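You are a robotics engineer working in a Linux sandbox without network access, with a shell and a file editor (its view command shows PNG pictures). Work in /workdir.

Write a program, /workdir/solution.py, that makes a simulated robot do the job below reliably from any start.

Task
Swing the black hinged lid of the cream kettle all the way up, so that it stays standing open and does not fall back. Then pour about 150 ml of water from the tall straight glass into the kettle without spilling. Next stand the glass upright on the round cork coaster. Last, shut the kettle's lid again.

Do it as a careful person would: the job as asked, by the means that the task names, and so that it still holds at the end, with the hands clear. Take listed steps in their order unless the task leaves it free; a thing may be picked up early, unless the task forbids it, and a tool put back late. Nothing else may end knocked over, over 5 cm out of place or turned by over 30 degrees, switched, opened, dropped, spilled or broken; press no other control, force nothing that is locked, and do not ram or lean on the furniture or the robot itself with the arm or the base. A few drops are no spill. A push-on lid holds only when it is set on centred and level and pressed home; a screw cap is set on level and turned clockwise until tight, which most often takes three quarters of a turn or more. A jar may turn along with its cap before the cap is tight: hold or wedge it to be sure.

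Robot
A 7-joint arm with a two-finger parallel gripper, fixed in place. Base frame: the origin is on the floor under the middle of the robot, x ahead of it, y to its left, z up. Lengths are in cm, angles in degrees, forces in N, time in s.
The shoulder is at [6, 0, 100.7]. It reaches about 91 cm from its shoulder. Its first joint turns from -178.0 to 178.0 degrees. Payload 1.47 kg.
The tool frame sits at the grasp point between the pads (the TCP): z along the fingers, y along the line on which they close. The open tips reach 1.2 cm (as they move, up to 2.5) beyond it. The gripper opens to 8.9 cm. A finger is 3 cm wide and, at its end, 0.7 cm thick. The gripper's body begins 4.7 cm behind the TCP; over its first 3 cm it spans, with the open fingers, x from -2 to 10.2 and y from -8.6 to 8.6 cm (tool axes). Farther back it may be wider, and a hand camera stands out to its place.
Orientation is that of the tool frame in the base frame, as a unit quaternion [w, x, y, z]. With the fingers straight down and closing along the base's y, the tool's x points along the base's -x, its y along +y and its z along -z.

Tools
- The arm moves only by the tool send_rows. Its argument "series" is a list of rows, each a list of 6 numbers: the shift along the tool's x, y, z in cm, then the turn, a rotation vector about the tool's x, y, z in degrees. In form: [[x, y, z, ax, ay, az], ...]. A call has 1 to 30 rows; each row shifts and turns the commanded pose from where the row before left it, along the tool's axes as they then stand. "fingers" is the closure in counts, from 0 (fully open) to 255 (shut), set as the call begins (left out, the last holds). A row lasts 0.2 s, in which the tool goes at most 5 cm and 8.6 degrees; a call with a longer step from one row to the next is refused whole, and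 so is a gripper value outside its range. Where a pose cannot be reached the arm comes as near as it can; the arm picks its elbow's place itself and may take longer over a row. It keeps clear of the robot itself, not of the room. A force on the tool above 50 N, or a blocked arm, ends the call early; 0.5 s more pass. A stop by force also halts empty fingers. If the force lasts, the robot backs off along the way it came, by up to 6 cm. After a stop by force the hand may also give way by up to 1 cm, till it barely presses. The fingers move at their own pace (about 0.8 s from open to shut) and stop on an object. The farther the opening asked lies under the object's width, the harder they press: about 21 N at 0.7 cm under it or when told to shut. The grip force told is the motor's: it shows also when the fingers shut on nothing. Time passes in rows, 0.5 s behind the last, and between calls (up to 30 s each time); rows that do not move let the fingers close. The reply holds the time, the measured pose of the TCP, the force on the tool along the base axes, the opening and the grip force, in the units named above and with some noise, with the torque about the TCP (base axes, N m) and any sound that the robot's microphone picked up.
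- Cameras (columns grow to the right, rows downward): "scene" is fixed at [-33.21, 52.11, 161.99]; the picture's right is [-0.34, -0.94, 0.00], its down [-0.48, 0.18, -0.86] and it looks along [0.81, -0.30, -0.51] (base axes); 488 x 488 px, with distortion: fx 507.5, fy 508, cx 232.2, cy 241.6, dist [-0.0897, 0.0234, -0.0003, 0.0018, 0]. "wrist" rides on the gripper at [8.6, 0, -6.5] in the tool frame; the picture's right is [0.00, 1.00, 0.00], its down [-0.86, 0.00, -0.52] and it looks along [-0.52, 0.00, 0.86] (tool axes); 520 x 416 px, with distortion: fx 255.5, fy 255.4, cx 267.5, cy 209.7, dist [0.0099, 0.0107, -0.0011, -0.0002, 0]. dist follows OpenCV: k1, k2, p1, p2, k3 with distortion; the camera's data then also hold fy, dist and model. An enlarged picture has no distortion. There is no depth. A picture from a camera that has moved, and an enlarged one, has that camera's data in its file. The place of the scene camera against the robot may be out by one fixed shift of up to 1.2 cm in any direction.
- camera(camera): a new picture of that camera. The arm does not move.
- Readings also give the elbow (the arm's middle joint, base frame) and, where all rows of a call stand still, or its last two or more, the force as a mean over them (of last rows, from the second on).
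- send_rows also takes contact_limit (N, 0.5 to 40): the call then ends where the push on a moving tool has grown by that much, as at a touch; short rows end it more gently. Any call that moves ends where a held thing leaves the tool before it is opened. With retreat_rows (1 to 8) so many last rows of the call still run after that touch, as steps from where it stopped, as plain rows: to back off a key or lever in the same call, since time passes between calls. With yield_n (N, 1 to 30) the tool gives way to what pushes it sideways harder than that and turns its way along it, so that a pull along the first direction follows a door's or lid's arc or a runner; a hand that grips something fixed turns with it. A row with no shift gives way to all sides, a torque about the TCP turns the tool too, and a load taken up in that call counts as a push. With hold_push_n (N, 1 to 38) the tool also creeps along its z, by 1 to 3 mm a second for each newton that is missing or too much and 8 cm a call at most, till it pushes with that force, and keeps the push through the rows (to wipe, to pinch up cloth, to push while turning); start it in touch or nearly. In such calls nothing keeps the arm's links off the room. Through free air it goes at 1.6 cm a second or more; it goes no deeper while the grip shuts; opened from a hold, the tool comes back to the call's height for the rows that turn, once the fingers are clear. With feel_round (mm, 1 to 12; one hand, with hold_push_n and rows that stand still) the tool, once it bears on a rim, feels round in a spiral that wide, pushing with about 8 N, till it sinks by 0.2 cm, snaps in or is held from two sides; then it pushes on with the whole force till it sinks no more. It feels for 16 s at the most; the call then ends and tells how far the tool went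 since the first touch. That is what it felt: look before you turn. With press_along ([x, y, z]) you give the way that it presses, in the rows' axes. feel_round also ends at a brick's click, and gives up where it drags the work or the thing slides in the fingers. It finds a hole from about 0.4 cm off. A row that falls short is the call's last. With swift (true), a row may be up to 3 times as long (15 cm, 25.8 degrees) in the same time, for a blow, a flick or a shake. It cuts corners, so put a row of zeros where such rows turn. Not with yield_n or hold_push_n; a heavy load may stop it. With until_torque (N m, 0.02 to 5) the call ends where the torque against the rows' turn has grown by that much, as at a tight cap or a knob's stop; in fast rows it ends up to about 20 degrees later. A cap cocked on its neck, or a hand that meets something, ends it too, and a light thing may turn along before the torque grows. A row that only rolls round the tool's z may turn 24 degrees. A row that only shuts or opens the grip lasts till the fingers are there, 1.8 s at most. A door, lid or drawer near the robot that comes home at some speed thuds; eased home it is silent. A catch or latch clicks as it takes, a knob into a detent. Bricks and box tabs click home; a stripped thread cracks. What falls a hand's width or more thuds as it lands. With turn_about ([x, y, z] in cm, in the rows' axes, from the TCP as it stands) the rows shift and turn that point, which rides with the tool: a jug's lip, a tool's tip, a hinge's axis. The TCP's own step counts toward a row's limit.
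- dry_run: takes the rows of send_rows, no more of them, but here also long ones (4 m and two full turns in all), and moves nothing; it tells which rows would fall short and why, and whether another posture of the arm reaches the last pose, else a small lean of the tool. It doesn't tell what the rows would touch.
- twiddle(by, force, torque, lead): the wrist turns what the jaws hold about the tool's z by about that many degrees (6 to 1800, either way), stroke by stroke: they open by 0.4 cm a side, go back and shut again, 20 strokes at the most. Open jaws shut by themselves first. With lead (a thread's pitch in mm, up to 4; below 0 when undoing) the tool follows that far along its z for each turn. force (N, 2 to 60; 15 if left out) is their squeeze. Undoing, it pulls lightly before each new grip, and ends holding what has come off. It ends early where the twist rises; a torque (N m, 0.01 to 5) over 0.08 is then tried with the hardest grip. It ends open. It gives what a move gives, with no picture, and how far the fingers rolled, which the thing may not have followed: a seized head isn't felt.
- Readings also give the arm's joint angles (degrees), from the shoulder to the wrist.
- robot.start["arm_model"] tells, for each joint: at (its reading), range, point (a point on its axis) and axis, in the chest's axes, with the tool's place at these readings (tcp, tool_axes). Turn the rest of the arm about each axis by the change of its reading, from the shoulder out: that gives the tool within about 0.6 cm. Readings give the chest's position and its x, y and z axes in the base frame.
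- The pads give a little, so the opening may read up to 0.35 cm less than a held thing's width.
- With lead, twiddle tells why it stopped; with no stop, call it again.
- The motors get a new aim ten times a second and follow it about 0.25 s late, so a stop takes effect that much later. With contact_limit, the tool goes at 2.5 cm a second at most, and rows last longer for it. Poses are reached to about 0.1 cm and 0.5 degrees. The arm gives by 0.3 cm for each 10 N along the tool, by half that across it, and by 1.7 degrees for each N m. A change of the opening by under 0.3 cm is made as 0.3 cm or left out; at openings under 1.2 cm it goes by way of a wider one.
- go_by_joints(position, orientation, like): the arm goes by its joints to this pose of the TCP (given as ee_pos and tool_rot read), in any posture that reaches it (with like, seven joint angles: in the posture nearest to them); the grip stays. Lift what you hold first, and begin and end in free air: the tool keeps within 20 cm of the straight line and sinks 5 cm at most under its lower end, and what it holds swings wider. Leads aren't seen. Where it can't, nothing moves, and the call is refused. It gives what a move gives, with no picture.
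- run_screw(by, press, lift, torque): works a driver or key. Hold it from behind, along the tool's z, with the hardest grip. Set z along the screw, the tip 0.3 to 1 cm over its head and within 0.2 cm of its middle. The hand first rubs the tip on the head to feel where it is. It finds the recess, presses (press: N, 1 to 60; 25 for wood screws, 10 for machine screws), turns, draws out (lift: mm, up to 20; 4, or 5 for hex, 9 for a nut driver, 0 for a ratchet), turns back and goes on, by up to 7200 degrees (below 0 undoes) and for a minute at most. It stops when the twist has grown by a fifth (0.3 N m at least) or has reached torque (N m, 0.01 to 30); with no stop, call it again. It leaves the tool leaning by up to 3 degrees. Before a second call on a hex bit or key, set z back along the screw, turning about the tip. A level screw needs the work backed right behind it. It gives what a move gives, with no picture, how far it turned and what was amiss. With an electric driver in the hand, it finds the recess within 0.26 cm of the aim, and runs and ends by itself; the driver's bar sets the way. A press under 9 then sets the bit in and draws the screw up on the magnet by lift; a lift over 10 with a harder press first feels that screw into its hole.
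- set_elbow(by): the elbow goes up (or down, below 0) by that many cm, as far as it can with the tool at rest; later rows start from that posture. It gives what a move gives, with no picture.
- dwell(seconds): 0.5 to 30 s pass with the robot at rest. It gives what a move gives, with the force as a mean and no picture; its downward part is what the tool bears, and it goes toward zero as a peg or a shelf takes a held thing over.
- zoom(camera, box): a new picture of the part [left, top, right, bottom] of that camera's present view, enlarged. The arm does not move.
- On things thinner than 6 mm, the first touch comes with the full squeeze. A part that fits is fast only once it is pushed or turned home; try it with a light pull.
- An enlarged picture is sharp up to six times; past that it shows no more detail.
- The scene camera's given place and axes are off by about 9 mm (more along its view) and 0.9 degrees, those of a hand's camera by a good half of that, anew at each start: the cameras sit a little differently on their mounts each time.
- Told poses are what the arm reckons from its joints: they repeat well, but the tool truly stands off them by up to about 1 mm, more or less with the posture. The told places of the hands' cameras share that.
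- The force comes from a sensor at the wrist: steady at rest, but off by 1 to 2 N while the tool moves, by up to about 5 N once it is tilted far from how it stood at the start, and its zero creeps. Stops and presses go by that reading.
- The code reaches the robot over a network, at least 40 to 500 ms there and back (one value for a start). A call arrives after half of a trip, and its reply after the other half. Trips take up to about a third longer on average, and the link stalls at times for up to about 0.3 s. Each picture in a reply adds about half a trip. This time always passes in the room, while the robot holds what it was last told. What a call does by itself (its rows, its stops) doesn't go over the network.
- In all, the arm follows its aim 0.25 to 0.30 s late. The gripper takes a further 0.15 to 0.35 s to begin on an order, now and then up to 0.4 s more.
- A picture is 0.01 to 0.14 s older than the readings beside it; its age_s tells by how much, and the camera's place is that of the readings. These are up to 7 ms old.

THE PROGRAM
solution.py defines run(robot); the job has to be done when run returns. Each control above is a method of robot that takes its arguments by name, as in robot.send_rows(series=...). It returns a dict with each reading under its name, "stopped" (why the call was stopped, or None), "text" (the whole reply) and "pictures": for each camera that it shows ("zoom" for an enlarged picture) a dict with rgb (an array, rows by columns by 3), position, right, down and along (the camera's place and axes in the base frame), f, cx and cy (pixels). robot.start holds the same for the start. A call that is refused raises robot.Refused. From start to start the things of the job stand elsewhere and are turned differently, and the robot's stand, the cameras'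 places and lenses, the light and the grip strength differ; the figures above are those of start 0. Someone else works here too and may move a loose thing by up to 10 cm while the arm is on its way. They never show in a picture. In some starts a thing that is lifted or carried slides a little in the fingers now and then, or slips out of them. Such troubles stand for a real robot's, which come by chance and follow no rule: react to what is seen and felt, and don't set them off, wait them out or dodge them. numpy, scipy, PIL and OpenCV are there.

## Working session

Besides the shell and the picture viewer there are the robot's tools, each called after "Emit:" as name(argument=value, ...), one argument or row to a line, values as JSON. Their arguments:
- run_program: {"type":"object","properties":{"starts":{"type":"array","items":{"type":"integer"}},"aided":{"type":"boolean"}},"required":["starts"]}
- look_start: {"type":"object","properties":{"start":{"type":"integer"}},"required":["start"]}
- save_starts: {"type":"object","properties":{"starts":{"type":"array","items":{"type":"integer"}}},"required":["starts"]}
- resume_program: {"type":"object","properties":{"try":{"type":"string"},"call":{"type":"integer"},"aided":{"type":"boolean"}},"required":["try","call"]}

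Start 0 reads:
t: 0.0
ee_pos: [2.89, 31.93, 133.1]
tool_rot: [-0.001, -0.001, 1.0, 0.0]
wrist_force: [0.0, 0.0, 0.0]
wrist_torque: [0.0, 0.0, 0.0]
width: 8.89
grasp_force: 0.1
joint angles: [25.6, 28.6, 125.9, 53.1, -36.0, 138.7, -53.6]
elbow: [14.39, 8.7, 127.89]
chest position: [-0.0, -0.0, 100.71]
chest axes: [[1.0, 0.0002, 0.0], [-0.0002, 1.0, 0.0], [0.0, 0.0, 1.0]]
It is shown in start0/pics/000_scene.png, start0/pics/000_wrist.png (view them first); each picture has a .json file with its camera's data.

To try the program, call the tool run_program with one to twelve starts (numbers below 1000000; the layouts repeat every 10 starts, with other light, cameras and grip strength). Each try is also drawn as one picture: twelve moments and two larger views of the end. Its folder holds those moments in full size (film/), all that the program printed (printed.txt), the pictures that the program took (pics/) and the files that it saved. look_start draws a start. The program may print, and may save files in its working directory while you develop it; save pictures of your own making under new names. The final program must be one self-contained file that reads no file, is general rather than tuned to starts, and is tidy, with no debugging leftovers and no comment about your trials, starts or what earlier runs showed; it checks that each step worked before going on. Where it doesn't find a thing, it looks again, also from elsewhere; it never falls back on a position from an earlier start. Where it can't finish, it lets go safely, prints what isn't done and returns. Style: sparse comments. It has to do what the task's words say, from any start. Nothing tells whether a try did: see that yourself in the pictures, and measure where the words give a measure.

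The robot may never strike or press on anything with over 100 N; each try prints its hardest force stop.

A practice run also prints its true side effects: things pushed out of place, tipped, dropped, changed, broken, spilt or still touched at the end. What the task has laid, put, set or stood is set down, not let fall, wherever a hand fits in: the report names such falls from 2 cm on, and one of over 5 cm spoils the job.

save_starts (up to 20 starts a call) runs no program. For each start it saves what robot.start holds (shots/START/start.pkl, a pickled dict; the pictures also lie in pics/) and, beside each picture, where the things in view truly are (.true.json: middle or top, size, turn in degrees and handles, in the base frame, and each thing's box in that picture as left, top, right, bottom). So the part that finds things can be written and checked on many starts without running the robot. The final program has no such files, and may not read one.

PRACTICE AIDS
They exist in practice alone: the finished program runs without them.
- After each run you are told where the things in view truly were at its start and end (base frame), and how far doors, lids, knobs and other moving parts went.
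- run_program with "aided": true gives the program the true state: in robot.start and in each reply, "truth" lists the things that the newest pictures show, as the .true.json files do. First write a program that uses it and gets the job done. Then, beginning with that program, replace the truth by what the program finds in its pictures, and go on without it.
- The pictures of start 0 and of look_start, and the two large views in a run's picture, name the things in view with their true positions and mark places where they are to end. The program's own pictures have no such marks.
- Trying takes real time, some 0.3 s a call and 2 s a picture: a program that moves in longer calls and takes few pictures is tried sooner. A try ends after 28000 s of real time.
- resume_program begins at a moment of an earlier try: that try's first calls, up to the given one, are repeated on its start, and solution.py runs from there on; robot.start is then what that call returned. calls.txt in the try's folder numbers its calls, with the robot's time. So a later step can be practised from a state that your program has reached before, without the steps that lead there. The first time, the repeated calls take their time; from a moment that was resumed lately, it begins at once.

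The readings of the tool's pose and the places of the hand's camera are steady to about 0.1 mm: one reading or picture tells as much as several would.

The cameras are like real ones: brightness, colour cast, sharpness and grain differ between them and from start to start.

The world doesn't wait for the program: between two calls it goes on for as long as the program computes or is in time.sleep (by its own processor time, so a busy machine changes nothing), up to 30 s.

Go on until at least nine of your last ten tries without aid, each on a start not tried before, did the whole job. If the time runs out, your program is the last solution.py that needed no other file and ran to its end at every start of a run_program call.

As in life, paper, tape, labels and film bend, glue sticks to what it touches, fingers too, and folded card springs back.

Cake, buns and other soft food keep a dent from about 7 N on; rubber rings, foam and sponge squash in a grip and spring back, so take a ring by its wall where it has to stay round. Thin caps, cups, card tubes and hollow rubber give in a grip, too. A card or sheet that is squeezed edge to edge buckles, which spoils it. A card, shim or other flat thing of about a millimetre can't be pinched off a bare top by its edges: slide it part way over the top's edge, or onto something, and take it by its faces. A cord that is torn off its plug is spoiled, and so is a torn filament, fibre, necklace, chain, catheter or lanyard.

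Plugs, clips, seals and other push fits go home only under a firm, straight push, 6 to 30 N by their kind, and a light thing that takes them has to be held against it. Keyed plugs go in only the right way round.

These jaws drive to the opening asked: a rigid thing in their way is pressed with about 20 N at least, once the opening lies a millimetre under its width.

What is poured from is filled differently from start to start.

```bash
cd /workdir; ls -laR . | head -50; cat start0/pics/*.json; nproc; free -g; python3 -c "import sys, numpy, scipy, cv2, PIL; print(sys.version, numpy.__version__, scipy.__version__, cv2.__version__, PIL.__version__)"
```

```text
.:
total 16
drwxr-xr-x  4 agent agent 4096 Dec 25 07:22 .
drwxr-xr-x 22 root  root  4096 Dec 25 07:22 ..
drwxr-xr-x  2 agent agent 4096 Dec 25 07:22 pics
drwxr-xr-x  3 agent agent 4096 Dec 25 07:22 start0

./pics:
total 8
drwxr-xr-x 2 agent agent 4096 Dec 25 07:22 .
drwxr-xr-x 4 agent agent 4096 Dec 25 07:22 ..

./start0:
total 12
drwxr-xr-x 3 agent agent 4096 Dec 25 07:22 .
drwxr-xr-x 4 agent agent 4096 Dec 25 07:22 ..
drwxr-xr-x 2 agent agent 4096 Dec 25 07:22 pics

./start0/pics:
total 752
drwxr-xr-x 2 agent agent   4096 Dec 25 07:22 .
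drwxr-xr-x 3 agent agent   4096 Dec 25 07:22 ..
-rw-r--r-- 1 agent agent    277 Jan  1  1970 000_scene.json
-rw-r--r-- 1 agent agent 376994 Jan  1  1970 000_scene.png
-rw-r--r-- 1 agent agent    272 Jan  1  1970 000_wrist.json
-rw-r--r-- 1 agent agent 372695 Jan  1  1970 000_wrist.png
{"position": [-33.21, 52.11, 161.99], "right": [-0.3436, -0.9391, 0.0], "down": [-0.4794, 0.1754, -0.8599], "along": [0.8075, -0.2954, -0.5105], "f": 507.5, "cx": 232.2, "cy": 241.6, "fy": 508.0, "dist": [-0.0897, 0.0234, -0.0003, 0.0018, 0], "model": "radial", "age_s": 0.038}{"position": [-5.76, 31.9, 139.53], "right": [-0.0027, 1.0, -0.0005], "down": [0.8567, 0.0026, 0.5158], "along": [0.5158, 0.0009, -0.8567], "f": 255.5, "cx": 267.5, "cy": 209.7, "fy": 255.4, "dist": [0.0099, 0.0107, -0.0011, -0.0002, 0], "model": "radial", "age_s": 0.033}2
               total        used        free      shared  buff/cache   available
Mem:               3           0           3           0           0           3
Swap:              0           0           0
3.13.15 (main, Aug  5 2026, 12:25:43) [GCC 15.3.0] 2.3.5 1.16.1 4.12.0 12.3.0
```

View /workdir/start0/pics/000_scene.png

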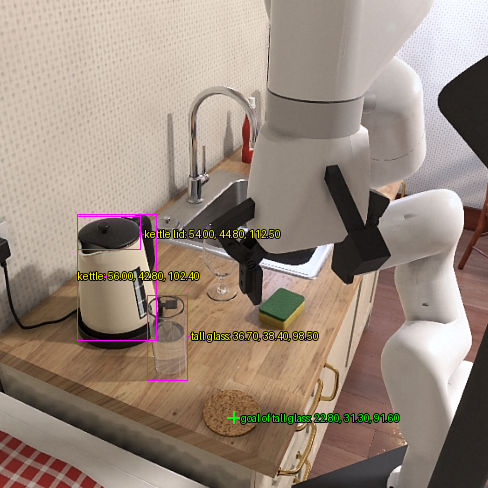

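View /workdir/start0/pics/000_wrist.png

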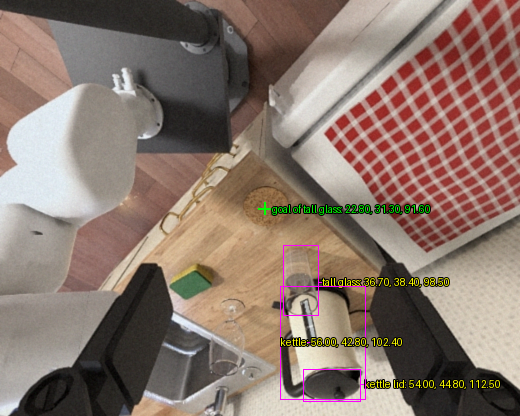

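Emit:
save_starts(
  starts=[0,1,2,3,4,5,6,7,8,9,10,11,12,13,14,15,16,17,18,19],
)

```text
shots/0: start.pkl, pics/000_scene.true.json, pics/000_wrist.true.json
shots/1: start.pkl, pics/000_scene.true.json, pics/000_wrist.true.json
shots/2: start.pkl, pics/000_scene.true.json, pics/000_wrist.true.json
shots/3: start.pkl, pics/000_scene.true.json, pics/000_wrist.true.json
shots/4: start.pkl, pics/000_scene.true.json, pics/000_wrist.true.json
shots/5: start.pkl, pics/000_scene.true.json, pics/000_wrist.true.json
shots/6: start.pkl, pics/000_scene.true.json, pics/000_wrist.true.json
shots/7: start.pkl, pics/000_scene.true.json, pics/000_wrist.true.json
shots/8: start.pkl, pics/000_scene.true.json, pics/000_wrist.true.json
shots/9: start.pkl, pics/000_scene.true.json, pics/000_wrist.true.json
shots/10: start.pkl, pics/000_scene.true.json, pics/000_wrist.true.json
shots/11: start.pkl, pics/000_scene.true.json, pics/000_wrist.true.json
shots/12: start.pkl, pics/000_scene.true.json, pics/000_wrist.true.json
shots/13: start.pkl, pics/000_scene.true.json, pics/000_wrist.true.json
shots/14: start.pkl, pics/000_scene.true.json, pics/000_wrist.true.json
shots/15: start.pkl, pics/000_scene.true.json, pics/000_wrist.true.json
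shots/16: start.pkl, pics/000_scene.true.json, pics/000_wrist.true.json
shots/17: start.pkl, pics/000_scene.true.json, pics/000_wrist.true.json
shots/18: start.pkl, pics/000_scene.true.json, pics/000_wrist.true.json
shots/19: start.pkl, pics/000_scene.true.json, pics/000_wrist.true.json
```

```bash
cd /workdir; ls -R shots/0; cat shots/0/pics/*.true.json; python3 -c "
import pickle
d=pickle.load(open('shots/0/start.pkl','rb'))
for k,v in d.items():
    if k=='pictures':
        for c,p in v.items():
            print(c,{a:(b.shape if hasattr(b,'shape') and a=='rgb' else b) for a,b in p.items()})
    else: print(k,':',v)
"
```

```text
shots/0:
pics
start.pkl

shots/0/pics:
000_scene.json
000_scene.png
000_scene.true.json
000_wrist.json
000_wrist.png
000_wrist.true.json
{"time_s": 0.0, "things": [{"name": "kettle lid", "centre": [54.0, 44.8, 112.5], "handles": [[52.8, 45.9, 114.8]], "moves": "turns", "axis": [0.71, 0.71, 0.0], "pivot": [58.1, 40.6, 112.5], "now": -0.0, "shut_open": [0.0, 82.0], "box": [77, 216, 140, 249]}, {"name": "tall glass", "centre": [36.7, 38.4, 98.5], "size": [6.4, 6.2, 15.0], "yaw": 17.0, "tilt": 0, "foot_top_z": [91.0, 106.0], "box": [147, 295, 187, 380]}, {"name": "kettle", "centre": [56.0, 42.8, 102.4], "size": [21.9, 15.6, 19.6], "yaw": -45.0, "tilt": 0, "foot_top_z": [92.6, 112.2], "handles": [[62.6, 36.1, 103.9]], "box": [77, 214, 156, 340]}, {"name": "coaster", "top": [22.8, 31.3, 91.6], "size": [8.0, 8.0], "yaw": 143.0}]}{"time_s": 0.0, "things": [{"name": "kettle lid", "centre": [54.0, 44.8, 112.5], "handles": [[52.8, 45.9, 114.8]], "moves": "turns", "axis": [0.71, 0.71, 0.0], "pivot": [58.1, 40.6, 112.5], "now": -0.0, "shut_open": [0.0, 82.0], "box": [303, 369, 360, 401]}, {"name": "tall glass", "centre": [36.7, 38.4, 98.5], "size": [6.4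, 6.2, 15.0], "yaw": 17.0, "tilt": 0, "foot_top_z": [91.0, 106.0], "box": [283, 245, 318, 315]}, {"name": "kettle", "centre": [56.0, 42.8, 102.4], "size": [21.9, 15.6, 19.6], "yaw": -45.0, "tilt": 0, "foot_top_z": [92.6, 112.2], "handles": [[62.6, 36.1, 103.9]], "box": [280, 286, 365, 399]}, {"name": "coaster", "top": [22.8, 31.3, 91.6], "size": [8.0, 8.0], "yaw": 143.0}]}stopped : None
text : t: 0.0
ee_pos: [2.89, 31.93, 133.1]
tool_rot: [-0.001, -0.001, 1.0, 0.0]
wrist_force: [0.0, 0.0, 0.0]
wrist_torque: [0.0, 0.0, 0.0]
width: 8.89
grasp_force: 0.1
joint angles: [25.6, 28.6, 125.9, 53.1, -36.0, 138.7, -53.6]
elbow: [14.39, 8.7, 127.89]
chest position: [-0.0, -0.0, 100.71]
chest axes: [[1.0, 0.0002, 0.0], [-0.0002, 1.0, 0.0], [0.0, 0.0, 1.0]]
t : 0.0
ee_pos : [2.89, 31.93, 133.1]
tool_rot : [-0.001, -0.001, 1.0, 0.0]
wrist_force : [0.0, 0.0, 0.0]
wrist_torque : [0.0, 0.0, 0.0]
width : 8.89
grasp_force : 0.1
joint angles : [25.6, 28.6, 125.9, 53.1, -36.0, 138.7, -53.6]
elbow : [14.39, 8.7, 127.89]
chest position : [-0.0, -0.0, 100.71]
chest axes : [[1.0, 0.0002, 0.0], [-0.0002, 1.0, 0.0], [0.0, 0.0, 1.0]]
scene {'position': array([-33.21,  52.11, 161.99]), 'right': array([-0.3436, -0.9391,  0.    ]), 'down': array([-0.4794,  0.1754, -0.8599]), 'along': array([ 0.8075, -0.2954, -0.5105]), 'f': 507.5, 'cx': 232.2, 'cy': 241.6, 'fy': 508.0, 'dist': array([-0.0897,  0.0234, -0.0003,  0.0018,  0.    ]), 'model': 'radial', 'age_s': 0.038, 'rgb': (488, 488, 3)}
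wrist {'position': array([ -5.76,  31.9 , 139.53]), 'right': array([-2.7e-03,  1.0e+00, -5.0e-04]), 'down': array([0.8567, 0.0026, 0.5158]), 'along': array([ 0.5158,  0.0009, -0.8567]), 'f': 255.5, 'cx': 267.5, 'cy': 209.7, 'fy': 255.4, 'dist': array([ 0.0099,  0.0107, -0.0011, -0.0002,  0.    ]), 'model': 'radial', 'age_s': 0.033, 'rgb': (416, 520, 3)}
arm_model : {'at': [25.65, 28.65, 125.91, 53.09, -36.0, 138.73, -53.62], 'range': [[-175.0, 175.0], [-116.0, 118.0], [-175.0, 175.0], [-3.0, 181.0], [-175.0, 175.0], [-95.0, 178.0], [-175.0, 175.0]], 'point': [[6.0, 0.0, 0.0], [6.0, 0.0, 0.0], [18.66, 6.08, 25.71], [14.39, 8.74, 27.19], [7.44, 25.83, 57.07], [7.44, 25.83, 57.07], [2.91, 31.94, 47.37]], 'axis': [[0.0, 0.0, 1.0], [-0.4328, 0.9015, 0.0], [0.4322, 0.2075, 0.8776], [-0.3869, -0.8364, 0.3883], [-0.3918, 0.5303, 0.7518], [-0.8037, -0.5951, 0.001], [-0.0009, -0.0003, -1.0]], 'slides': [False, False, False, False, False, False, False], 'tcp': [2.89, 31.93, 32.39], 'tool_axes': [[-1.0, -0.0023, 0.0009], [-0.0023, 1.0, -0.0003], [-0.0009, -0.0003, -1.0]]}
```

```bash
cd /workdir; python3 -c "
import pickle, json, numpy as np
from PIL import Image
for s in range(20):
    d=pickle.load(open(f'shots/{s}/start.pkl','rb'))
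    print(s, d['ee_pos'], d['tool_rot'], d['joint angles'], d['chest position'], 'scene', d['pictures']['scene']['position'], d['pictures']['scene']['along'], d['pictures']['scene']['f'], d['pictures']['scene']['rgb'].shape, d['pictures']['wrist']['f'], d['pictures']['wrist']['rgb'].shape)
    if s<11:
      t=json.load(open(f'shots/{s}/pics/000_scene.true.json'))
      for th in t['things']: print('    ',th)
for c in ['scene','wrist']:
  for k in range(2):
    ims=[pickle.load(open(f'shots/{s}/start.pkl','rb'))['pictures'][c]['rgb'] for s in range(k*10,k*10+10)]
    H=max(i.shape[0] for i in ims);W=max(i.shape[1] for i in ims)
    M=np.zeros((H*3,W*4,3),np.uint8)
    for j,i in enumerate(ims): M[(j//4)*H:(j//4)*H+i.shape[0],(j%4)*W:(j%4)*W+i.shape[1]]=i
    Image.fromarray(M).save(f'pics/m_{c}{k}.png')
"
```

```text
0 [2.89, 31.93, 133.1] [-0.001, -0.001, 1.0, 0.0] [25.6, 28.6, 125.9, 53.1, -36.0, 138.7, -53.6] [-0.0, -0.0, 100.71] scene [-33.21  52.11 161.99] [ 0.8075 -0.2954 -0.5105] 507.5 (488, 488, 3) 255.5 (416, 520, 3)
     {'name': 'kettle lid', 'centre': [54.0, 44.8, 112.5], 'handles': [[52.8, 45.9, 114.8]], 'moves': 'turns', 'axis': [0.71, 0.71, 0.0], 'pivot': [58.1, 40.6, 112.5], 'now': -0.0, 'shut_open': [0.0, 82.0], 'box': [77, 216, 140, 249]}
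     {'name': 'tall glass', 'centre': [36.7, 38.4, 98.5], 'size': [6.4, 6.2, 15.0], 'yaw': 17.0, 'tilt': 0, 'foot_top_z': [91.0, 106.0], 'box': [147, 295, 187, 380]}
     {'name': 'kettle', 'centre': [56.0, 42.8, 102.4], 'size': [21.9, 15.6, 19.6], 'yaw': -45.0, 'tilt': 0, 'foot_top_z': [92.6, 112.2], 'handles': [[62.6, 36.1, 103.9]], 'box': [77, 214, 156, 340]}
     {'name': 'coaster', 'top': [22.8, 31.3, 91.6], 'size': [8.0, 8.0], 'yaw': 143.0}
1 [3.52, 31.85, 133.09] [0.0, 0.0, 1.0, 0.0] [20.3, 26.5, 124.7, 54.0, -32.6, 137.1, -57.0] [0.01, -0.01, 100.71] scene [ 82.18  12.3  178.95] [-0.5729  0.3672 -0.7328] 565.2 (488, 488, 3) 255.5 (416, 520, 3)
     {'name': 'kettle lid', 'centre': [54.0, 51.8, 112.5], 'handles': [[52.8, 53.0, 114.8]], 'moves': 'turns', 'axis': [0.71, 0.71, 0.0], 'pivot': [58.1, 47.7, 112.5], 'now': -0.0, 'shut_open': [0.0, 82.0], 'box': [320, 305, 406, 377]}
     {'name': 'tall glass', 'centre': [35.1, 38.9, 98.5], 'size': [6.4, 6.2, 15.0], 'yaw': -60.0, 'tilt': 0, 'foot_top_z': [91.0, 106.0], 'box': [192, 297, 233, 378]}
     {'name': 'kettle', 'centre': [56.0, 49.8, 102.4], 'size': [21.9, 15.6, 19.6], 'yaw': -45.0, 'tilt': 0, 'foot_top_z': [92.6, 112.2], 'handles': [[62.6, 43.2, 103.9]], 'box': [295, 291, 406, 468]}
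     {'name': 'coaster', 'top': [25.8, 27.8, 91.6], 'size': [8.0, 8.0], 'yaw': -50.0}
2 [30.26, 10.65, 133.09] [0.001, 0.0, 1.0, 0.001] [77.9, -20.9, -30.0, 66.7, -13.6, 130.6, -139.5] [-0.01, -0.01, 100.7] scene [ 55.09 -69.32 163.14] [-0.1078  0.812  -0.5736] 475.0 (488, 488, 3) 255.5 (416, 520, 3)
     {'name': 'kettle lid', 'centre': [69.9, -6.6, 112.5], 'handles': [[69.8, -4.9, 114.8]], 'moves': 'turns', 'axis': [1.0, 0.0, 0.0], 'pivot': [69.8, -12.4, 112.5], 'now': -0.0, 'shut_open': [0.0, 82.0], 'box': [320, 259, 392, 308]}
     {'name': 'tall glass', 'centre': [48.3, 4.3, 98.5], 'size': [6.4, 6.2, 15.0], 'yaw': -55.0, 'tilt': 0, 'foot_top_z': [91.0, 106.0], 'box': [220, 254, 252, 328]}
     {'name': 'kettle', 'centre': [69.8, -9.4, 102.4], 'size': [21.9, 15.6, 19.6], 'yaw': -90.0, 'tilt': 0, 'foot_top_z': [92.6, 112.2], 'handles': [[69.8, -18.7, 103.9]], 'box': [298, 254, 392, 401]}
     {'name': 'coaster', 'top': [40.1, -9.8, 91.6], 'size': [8.0, 8.0], 'yaw': -70.0}
3 [5.02, 31.64, 133.09] [0.0, -0.001, 1.0, 0.001] [123.2, -7.1, -25.5, 57.7, -3.9, 128.5, -84.7] [0.01, -0.01, 100.7] scene [ 87.73  12.92 175.64] [-0.6687  0.2499 -0.7003] 511.6 (488, 488, 3) 255.5 (416, 520, 3)
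     {'name': 'kettle lid', 'centre': [54.0, 44.8, 112.5], 'handles': [[52.8, 45.9, 114.8]], 'moves': 'turns', 'axis': [0.71, 0.71, 0.0], 'pivot': [58.1, 40.6, 112.5], 'now': -0.0, 'shut_open': [0.0, 82.0], 'box': [306, 314, 388, 385]}
     {'name': 'tall glass', 'centre': [43.9, 29.9, 98.5], 'size': [6.4, 6.2, 15.0], 'yaw': -151.0, 'tilt': 0, 'foot_top_z': [91.0, 106.0], 'box': [209, 334, 248, 411]}
     {'name': 'kettle', 'centre': [56.0, 42.8, 102.4], 'size': [21.9, 15.6, 19.6], 'yaw': -45.0, 'tilt': 0, 'foot_top_z': [92.6, 112.2], 'handles': [[62.6, 36.1, 103.9]], 'box': [284, 305, 388, 468]}
     {'name': 'coaster', 'top': [22.0, 23.8, 91.6], 'size': [8.0, 8.0], 'yaw': -22.0}
4 [29.96, 11.74, 122.92] [0.0, 0.0, 1.0, 0.0] [58.9, -33.3, -17.4, 100.2, -10.1, 111.5, -139.6] [-0.01, -0.01, 100.7] scene [-30.57  68.41 177.43] [ 0.5215 -0.3193 -0.7913] 485.5 (488, 488, 3) 255.5 (416, 520, 3)
     {'name': 'kettle lid', 'centre': [6.5, 64.9, 112.5], 'handles': [[4.9, 64.8, 114.8]], 'moves': 'turns', 'axis': [0.0, 1.0, 0.0], 'pivot': [12.4, 64.8, 112.5], 'now': -0.0, 'shut_open': [0.0, 82.0], 'box': [85, 280, 163, 351]}
     {'name': 'tall glass', 'centre': [-1.1, 42.6, 98.5], 'size': [6.4, 6.2, 15.0], 'yaw': 94.0, 'tilt': 0, 'foot_top_z': [91.0, 106.0], 'box': [248, 290, 288, 359]}
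     {'name': 'kettle', 'centre': [9.3, 64.8, 102.4], 'size': [21.9, 15.6, 19.6], 'yaw': 0.0, 'tilt': 0, 'foot_top_z': [92.6, 112.2], 'handles': [[18.7, 64.8, 103.9]], 'box': [85, 265, 185, 409]}
     {'name': 'coaster', 'top': [9.8, 44.7, 91.6], 'size': [8.0, 8.0], 'yaw': 84.0}
     {'name': 'sponge', 'centre': [23.0, 34.8, 92.6], 'corners': [[27.9, 37.0, 91.3], [19.1, 38.5, 91.3], [18.1, 32.6, 92.7], [26.9, 31.1, 93.9]], 'top_z': 94.2, 'box': [213, 216, 254, 262]}
     {'name': 'used goblet', 'centre': [24.5, 49.8, 99.5], 'size': [8.2, 8.0, 17.0], 'yaw': -90.0, 'tilt': 0, 'foot_top_z': [91.0, 108.0], 'box': [143, 203, 187, 282]}
5 [31.48, 5.76, 133.12] [0.001, 0.0, 1.0, 0.0] [79.9, -24.5, -33.9, 66.6, -18.4, 132.5, -144.2] [0.0, -0.0, 100.7] scene [ -4.69  33.16 180.91] [ 0.6278 -0.0889 -0.7733] 503.5 (488, 488, 3) 255.5 (416, 520, 3)
     {'name': 'kettle lid', 'centre': [54.0, 44.8, 112.5], 'handles': [[52.8, 45.9, 114.8]], 'moves': 'turns', 'axis': [0.71, 0.71, 0.0], 'pivot': [58.1, 40.6, 112.5], 'now': -0.0, 'shut_open': [0.0, 82.0], 'box': [91, 220, 157, 271]}
     {'name': 'tall glass', 'centre': [33.7, 34.7, 98.5], 'size': [6.4, 6.2, 15.0], 'yaw': -44.0, 'tilt': 0, 'foot_top_z': [91.0, 106.0], 'box': [173, 339, 212, 407]}
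     {'name': 'kettle', 'centre': [56.0, 42.8, 102.4], 'size': [21.9, 15.6, 19.6], 'yaw': -45.0, 'tilt': 0, 'foot_top_z': [92.6, 112.2], 'handles': [[62.6, 36.1, 103.9]], 'box': [89, 212, 181, 338]}
     {'name': 'coaster', 'top': [38.5, 24.3, 91.6], 'size': [8.0, 8.0], 'yaw': 36.0}
     {'name': 'sponge', 'centre': [44.4, 11.9, 92.6], 'corners': [[49.4, 9.9, 91.3], [44.3, 17.3, 91.3], [39.4, 13.8, 92.7], [44.5, 6.5, 93.9]], 'top_z': 94.2, 'box': [276, 300, 329, 353]}
     {'name': 'used goblet', 'centre': [56.1, 21.4, 99.5], 'size': [8.2, 8.0, 17.0], 'yaw': -135.0, 'tilt': 0, 'foot_top_z': [91.0, 108.0], 'box': [229, 226, 270, 302]}
6 [19.25, 25.62, 133.14] [0.0, -0.001, 1.0, 0.002] [62.2, -11.8, 0.2, 63.4, 0.2, 128.2, -117.5] [-0.0, 0.01, 100.69] scene [ -5.26  65.79 176.73] [ 0.5881 -0.3862 -0.7107] 506.1 (488, 488, 3) 255.5 (416, 520, 3)
     {'name': 'kettle lid', 'centre': [54.0, 51.8, 112.5], 'handles': [[52.8, 53.0, 114.8]], 'moves': 'turns', 'axis': [0.71, 0.71, 0.0], 'pivot': [58.1, 47.7, 112.5], 'now': -0.0, 'shut_open': [0.0, 82.0], 'box': [71, 236, 142, 289]}
     {'name': 'tall glass', 'centre': [31.3, 50.6, 98.5], 'size': [6.4, 6.2, 15.0], 'yaw': 134.0, 'tilt': 0, 'foot_top_z': [91.0, 106.0], 'box': [162, 364, 207, 440]}
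     {'name': 'kettle', 'centre': [56.0, 49.8, 102.4], 'size': [21.9, 15.6, 19.6], 'yaw': -45.0, 'tilt': 0, 'foot_top_z': [92.6, 112.2], 'handles': [[62.6, 43.2, 103.9]], 'box': [71, 223, 165, 367]}
     {'name': 'coaster', 'top': [35.1, 37.0, 91.6], 'size': [8.0, 8.0], 'yaw': 82.0}
7 [18.37, 34.58, 133.07] [0.0, -0.001, 1.0, 0.0] [73.5, 6.8, -4.1, 41.5, 0.7, 131.6, -110.2] [-0.01, 0.0, 100.7] scene [ 52.26 -27.85 167.59] [-0.1761  0.75   -0.6376] 484.4 (488, 488, 3) 255.5 (416, 520, 3)
     {'name': 'kettle lid', 'centre': [57.6, 41.2, 112.5], 'handles': [[56.4, 42.4, 114.8]], 'moves': 'turns', 'axis': [0.71, 0.71, 0.0], 'pivot': [61.6, 37.1, 112.5], 'now': -0.0, 'shut_open': [0.0, 82.0], 'box': [312, 224, 379, 269]}
     {'name': 'tall glass', 'centre': [30.9, 36.6, 98.5], 'size': [6.4, 6.2, 15.0], 'yaw': 67.0, 'tilt': 0, 'foot_top_z': [91.0, 106.0], 'box': [181, 255, 215, 330]}
     {'name': 'kettle', 'centre': [59.5, 39.2, 102.4], 'size': [21.9, 15.6, 19.6], 'yaw': -45.0, 'tilt': 0, 'foot_top_z': [92.6, 112.2], 'handles': [[66.1, 32.6, 103.9]], 'box': [292, 222, 397, 349]}
     {'name': 'coaster', 'top': [45.9, 24.0, 91.6], 'size': [8.0, 8.0], 'yaw': 126.0}
8 [17.5, 26.84, 133.08] [0.0, 0.0, 1.0, 0.0] [61.3, -11.1, 3.9, 62.8, 1.0, 128.3, -114.2] [-0.0, -0.03, 100.69] scene [ -9.15  49.83 181.24] [ 0.6174 -0.3039 -0.7256] 436.0 (488, 488, 3) 255.5 (416, 520, 3)
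     {'name': 'kettle lid', 'centre': [57.6, 48.3, 112.5], 'handles': [[56.4, 49.4, 114.8]], 'moves': 'turns', 'axis': [0.71, 0.71, 0.0], 'pivot': [61.6, 44.2, 112.5], 'now': -0.0, 'shut_open': [0.0, 82.0], 'box': [73, 245, 129, 289]}
     {'name': 'tall glass', 'centre': [25.5, 26.3, 98.5], 'size': [6.4, 6.2, 15.0], 'yaw': -58.0, 'tilt': 0, 'foot_top_z': [91.0, 106.0], 'box': [248, 349, 283, 411]}
     {'name': 'kettle', 'centre': [59.5, 46.3, 102.4], 'size': [21.9, 15.6, 19.6], 'yaw': -45.0, 'tilt': 0, 'foot_top_z': [92.6, 112.2], 'handles': [[66.1, 39.7, 103.9]], 'box': [73, 235, 151, 350]}
     {'name': 'coaster', 'top': [37.9, 34.1, 91.6], 'size': [8.0, 8.0], 'yaw': 109.0}
9 [31.86, 3.71, 133.07] [0.0, 0.003, 1.0, -0.001] [83.8, -26.8, -35.9, 66.1, -21.7, 134.2, -144.2] [-0.0, -0.0, 100.7] scene [ -6.67  41.65 180.7 ] [ 0.65   -0.219  -0.7277] 540.7 (488, 488, 3) 255.5 (416, 520, 3)
     {'name': 'kettle lid', 'centre': [57.6, 41.2, 112.5], 'handles': [[56.4, 42.4, 114.8]], 'moves': 'turns', 'axis': [0.71, 0.71, 0.0], 'pivot': [61.6, 37.1, 112.5], 'now': -0.0, 'shut_open': [0.0, 82.0], 'box': [77, 225, 147, 279]}
     {'name': 'tall glass', 'centre': [28.6, 17.3, 98.5], 'size': [6.4, 6.2, 15.0], 'yaw': -151.0, 'tilt': 0, 'foot_top_z': [91.0, 106.0], 'box': [283, 358, 331, 435]}
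     {'name': 'kettle', 'centre': [59.5, 39.2, 102.4], 'size': [21.9, 15.6, 19.6], 'yaw': -45.0, 'tilt': 0, 'foot_top_z': [92.6, 112.2], 'handles': [[66.1, 32.6, 103.9]], 'box': [77, 214, 168, 355]}
     {'name': 'coaster', 'top': [51.0, 24.5, 91.6], 'size': [8.0, 8.0], 'yaw': 39.0}
     {'name': 'sponge', 'centre': [47.9, 8.4, 92.6], 'corners': [[53.0, 6.4, 91.3], [47.8, 13.7, 91.3], [42.9, 10.3, 92.7], [48.1, 3.0, 93.9]], 'top_z': 94.2, 'box': [278, 287, 330, 341]}
10 [30.64, 9.17, 133.12] [0.001, 0.0, 1.0, -0.001] [79.2, -22.1, -31.4, 66.7, -15.3, 131.3, -140.6] [0.01, -0.02, 100.7] scene [-23.52  42.95 169.79] [ 0.7554 -0.1983 -0.6246] 478.0 (488, 488, 3) 255.5 (416, 520, 3)
     {'name': 'kettle lid', 'centre': [54.0, 44.8, 112.5], 'handles': [[52.8, 45.9, 114.8]], 'moves': 'turns', 'axis': [0.71, 0.71, 0.0], 'pivot': [58.1, 40.6, 112.5], 'now': -0.0, 'shut_open': [0.0, 82.0], 'box': [98, 223, 157, 262]}
     {'name': 'tall glass', 'centre': [36.7, 38.4, 98.5], 'size': [6.4, 6.2, 15.0], 'yaw': 17.0, 'tilt': 0, 'foot_top_z': [91.0, 106.0], 'box': [159, 309, 198, 384]}
     {'name': 'kettle', 'centre': [56.0, 42.7, 102.4], 'size': [21.9, 15.6, 19.6], 'yaw': -45.0, 'tilt': 0, 'foot_top_z': [92.6, 112.2], 'handles': [[62.6, 36.1, 103.9]], 'box': [97, 219, 176, 340]}
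     {'name': 'coaster', 'top': [22.8, 31.3, 91.6], 'size': [8.0, 8.0], 'yaw': 143.0}
     {'name': 'sponge', 'centre': [44.4, 11.9, 92.6], 'corners': [[49.4, 9.9, 91.3], [44.3, 17.3, 91.3], [39.4, 13.8, 92.7], [44.5, 6.5, 93.9]], 'top_z': 94.2, 'box': [271, 293, 318, 338]}
     {'name': 'used goblet', 'centre': [56.1, 21.4, 99.5], 'size': [8.2, 8.0, 17.0], 'yaw': -135.0, 'tilt': 0, 'foot_top_z': [91.0, 108.0], 'box': [221, 226, 258, 303]}
11 [30.52, 9.79, 133.09] [0.0, 0.0, 1.0, 0.0] [77.5, -21.2, -30.6, 66.7, -14.1, 130.9, -140.7] [0.01, -0.01, 100.72] scene [-11.87  52.83 178.94] [ 0.6278 -0.3028 -0.7171] 428.8 (488, 488, 3) 255.5 (416, 520, 3)
12 [30.42, -9.99, 133.1] [0.0, 0.0, 1.0, 0.0] [-41.6, -16.6, 11.8, 67.3, 4.3, 128.9, 152.4] [-0.0, 0.01, 100.71] scene [ 15.06  55.64 208.89] [ 0.285  -0.5832 -0.7607] 616.1 (488, 488, 3) 255.5 (416, 520, 3)
13 [30.99, 7.99, 133.09] [0.001, 0.0, 1.0, 0.0] [83.5, -23.9, -33.7, 66.5, -17.8, 132.3, -140.1] [0.02, -0.0, 100.71] scene [ 47.19 -34.77 171.7 ] [-0.2107  0.7603 -0.6144] 438.6 (488, 488, 3) 255.5 (416, 520, 3)
14 [29.95, 11.73, 122.96] [0.0, 0.0, 1.0, 0.0] [75.5, -36.9, -24.7, 99.7, -15.9, 113.8, -131.2] [-0.0, -0.01, 100.67] scene [-37.1   61.5  174.88] [ 0.613  -0.2382 -0.7533] 473.1 (488, 488, 3) 255.5 (416, 520, 3)
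15 [13.06, 29.23, 133.01] [0.0, -0.001, 1.0, -0.001] [70.7, -9.4, 4.3, 61.2, 0.9, 128.3, -104.6] [-0.02, -0.01, 100.71] scene [ 44.12 -20.17 176.32] [-0.0931  0.6791 -0.7281] 530.3 (488, 488, 3) 255.5 (416, 520, 3)
16 [2.31, 31.92, 133.12] [0.001, 0.001, 1.0, 0.0] [39.4, 35.6, 133.4, 50.6, -48.6, 145.7, -44.3] [-0.01, 0.01, 100.7] scene [ 87.7   24.45 177.17] [-0.6589  0.2265 -0.7173] 564.6 (488, 488, 3) 255.5 (416, 520, 3)
17 [22.14, 23.15, 133.12] [0.001, -0.001, 1.0, 0.001] [53.9, -12.9, 0.8, 64.5, 0.2, 128.3, -125.2] [-0.02, 0.0, 100.71] scene [-2.0000e-02  5.5060e+01  1.7777e+02] [ 0.5675 -0.3707 -0.7352] 522.8 (488, 488, 3) 255.5 (416, 520, 3)
18 [30.98, 8.05, 133.11] [0.001, 0.0, 1.0, 0.0] [76.0, -22.0, -31.2, 66.8, -15.0, 131.2, -143.4] [-0.02, 0.01, 100.69] scene [ -5.35  47.12 183.84] [ 0.5835 -0.2733 -0.7647] 437.6 (488, 488, 3) 255.5 (416, 520, 3)
19 [32.9, 21.33, 133.02] [-0.001, -0.001, 1.0, 0.001] [38.3, -0.2, 0.0, 51.0, 0.1, 129.3, -141.7] [-0.0, 0.01, 100.71] scene [ 58.05 -37.79 171.43] [-0.1586  0.7789 -0.6067] 587.2 (488, 488, 3) 255.5 (416, 520, 3)
```

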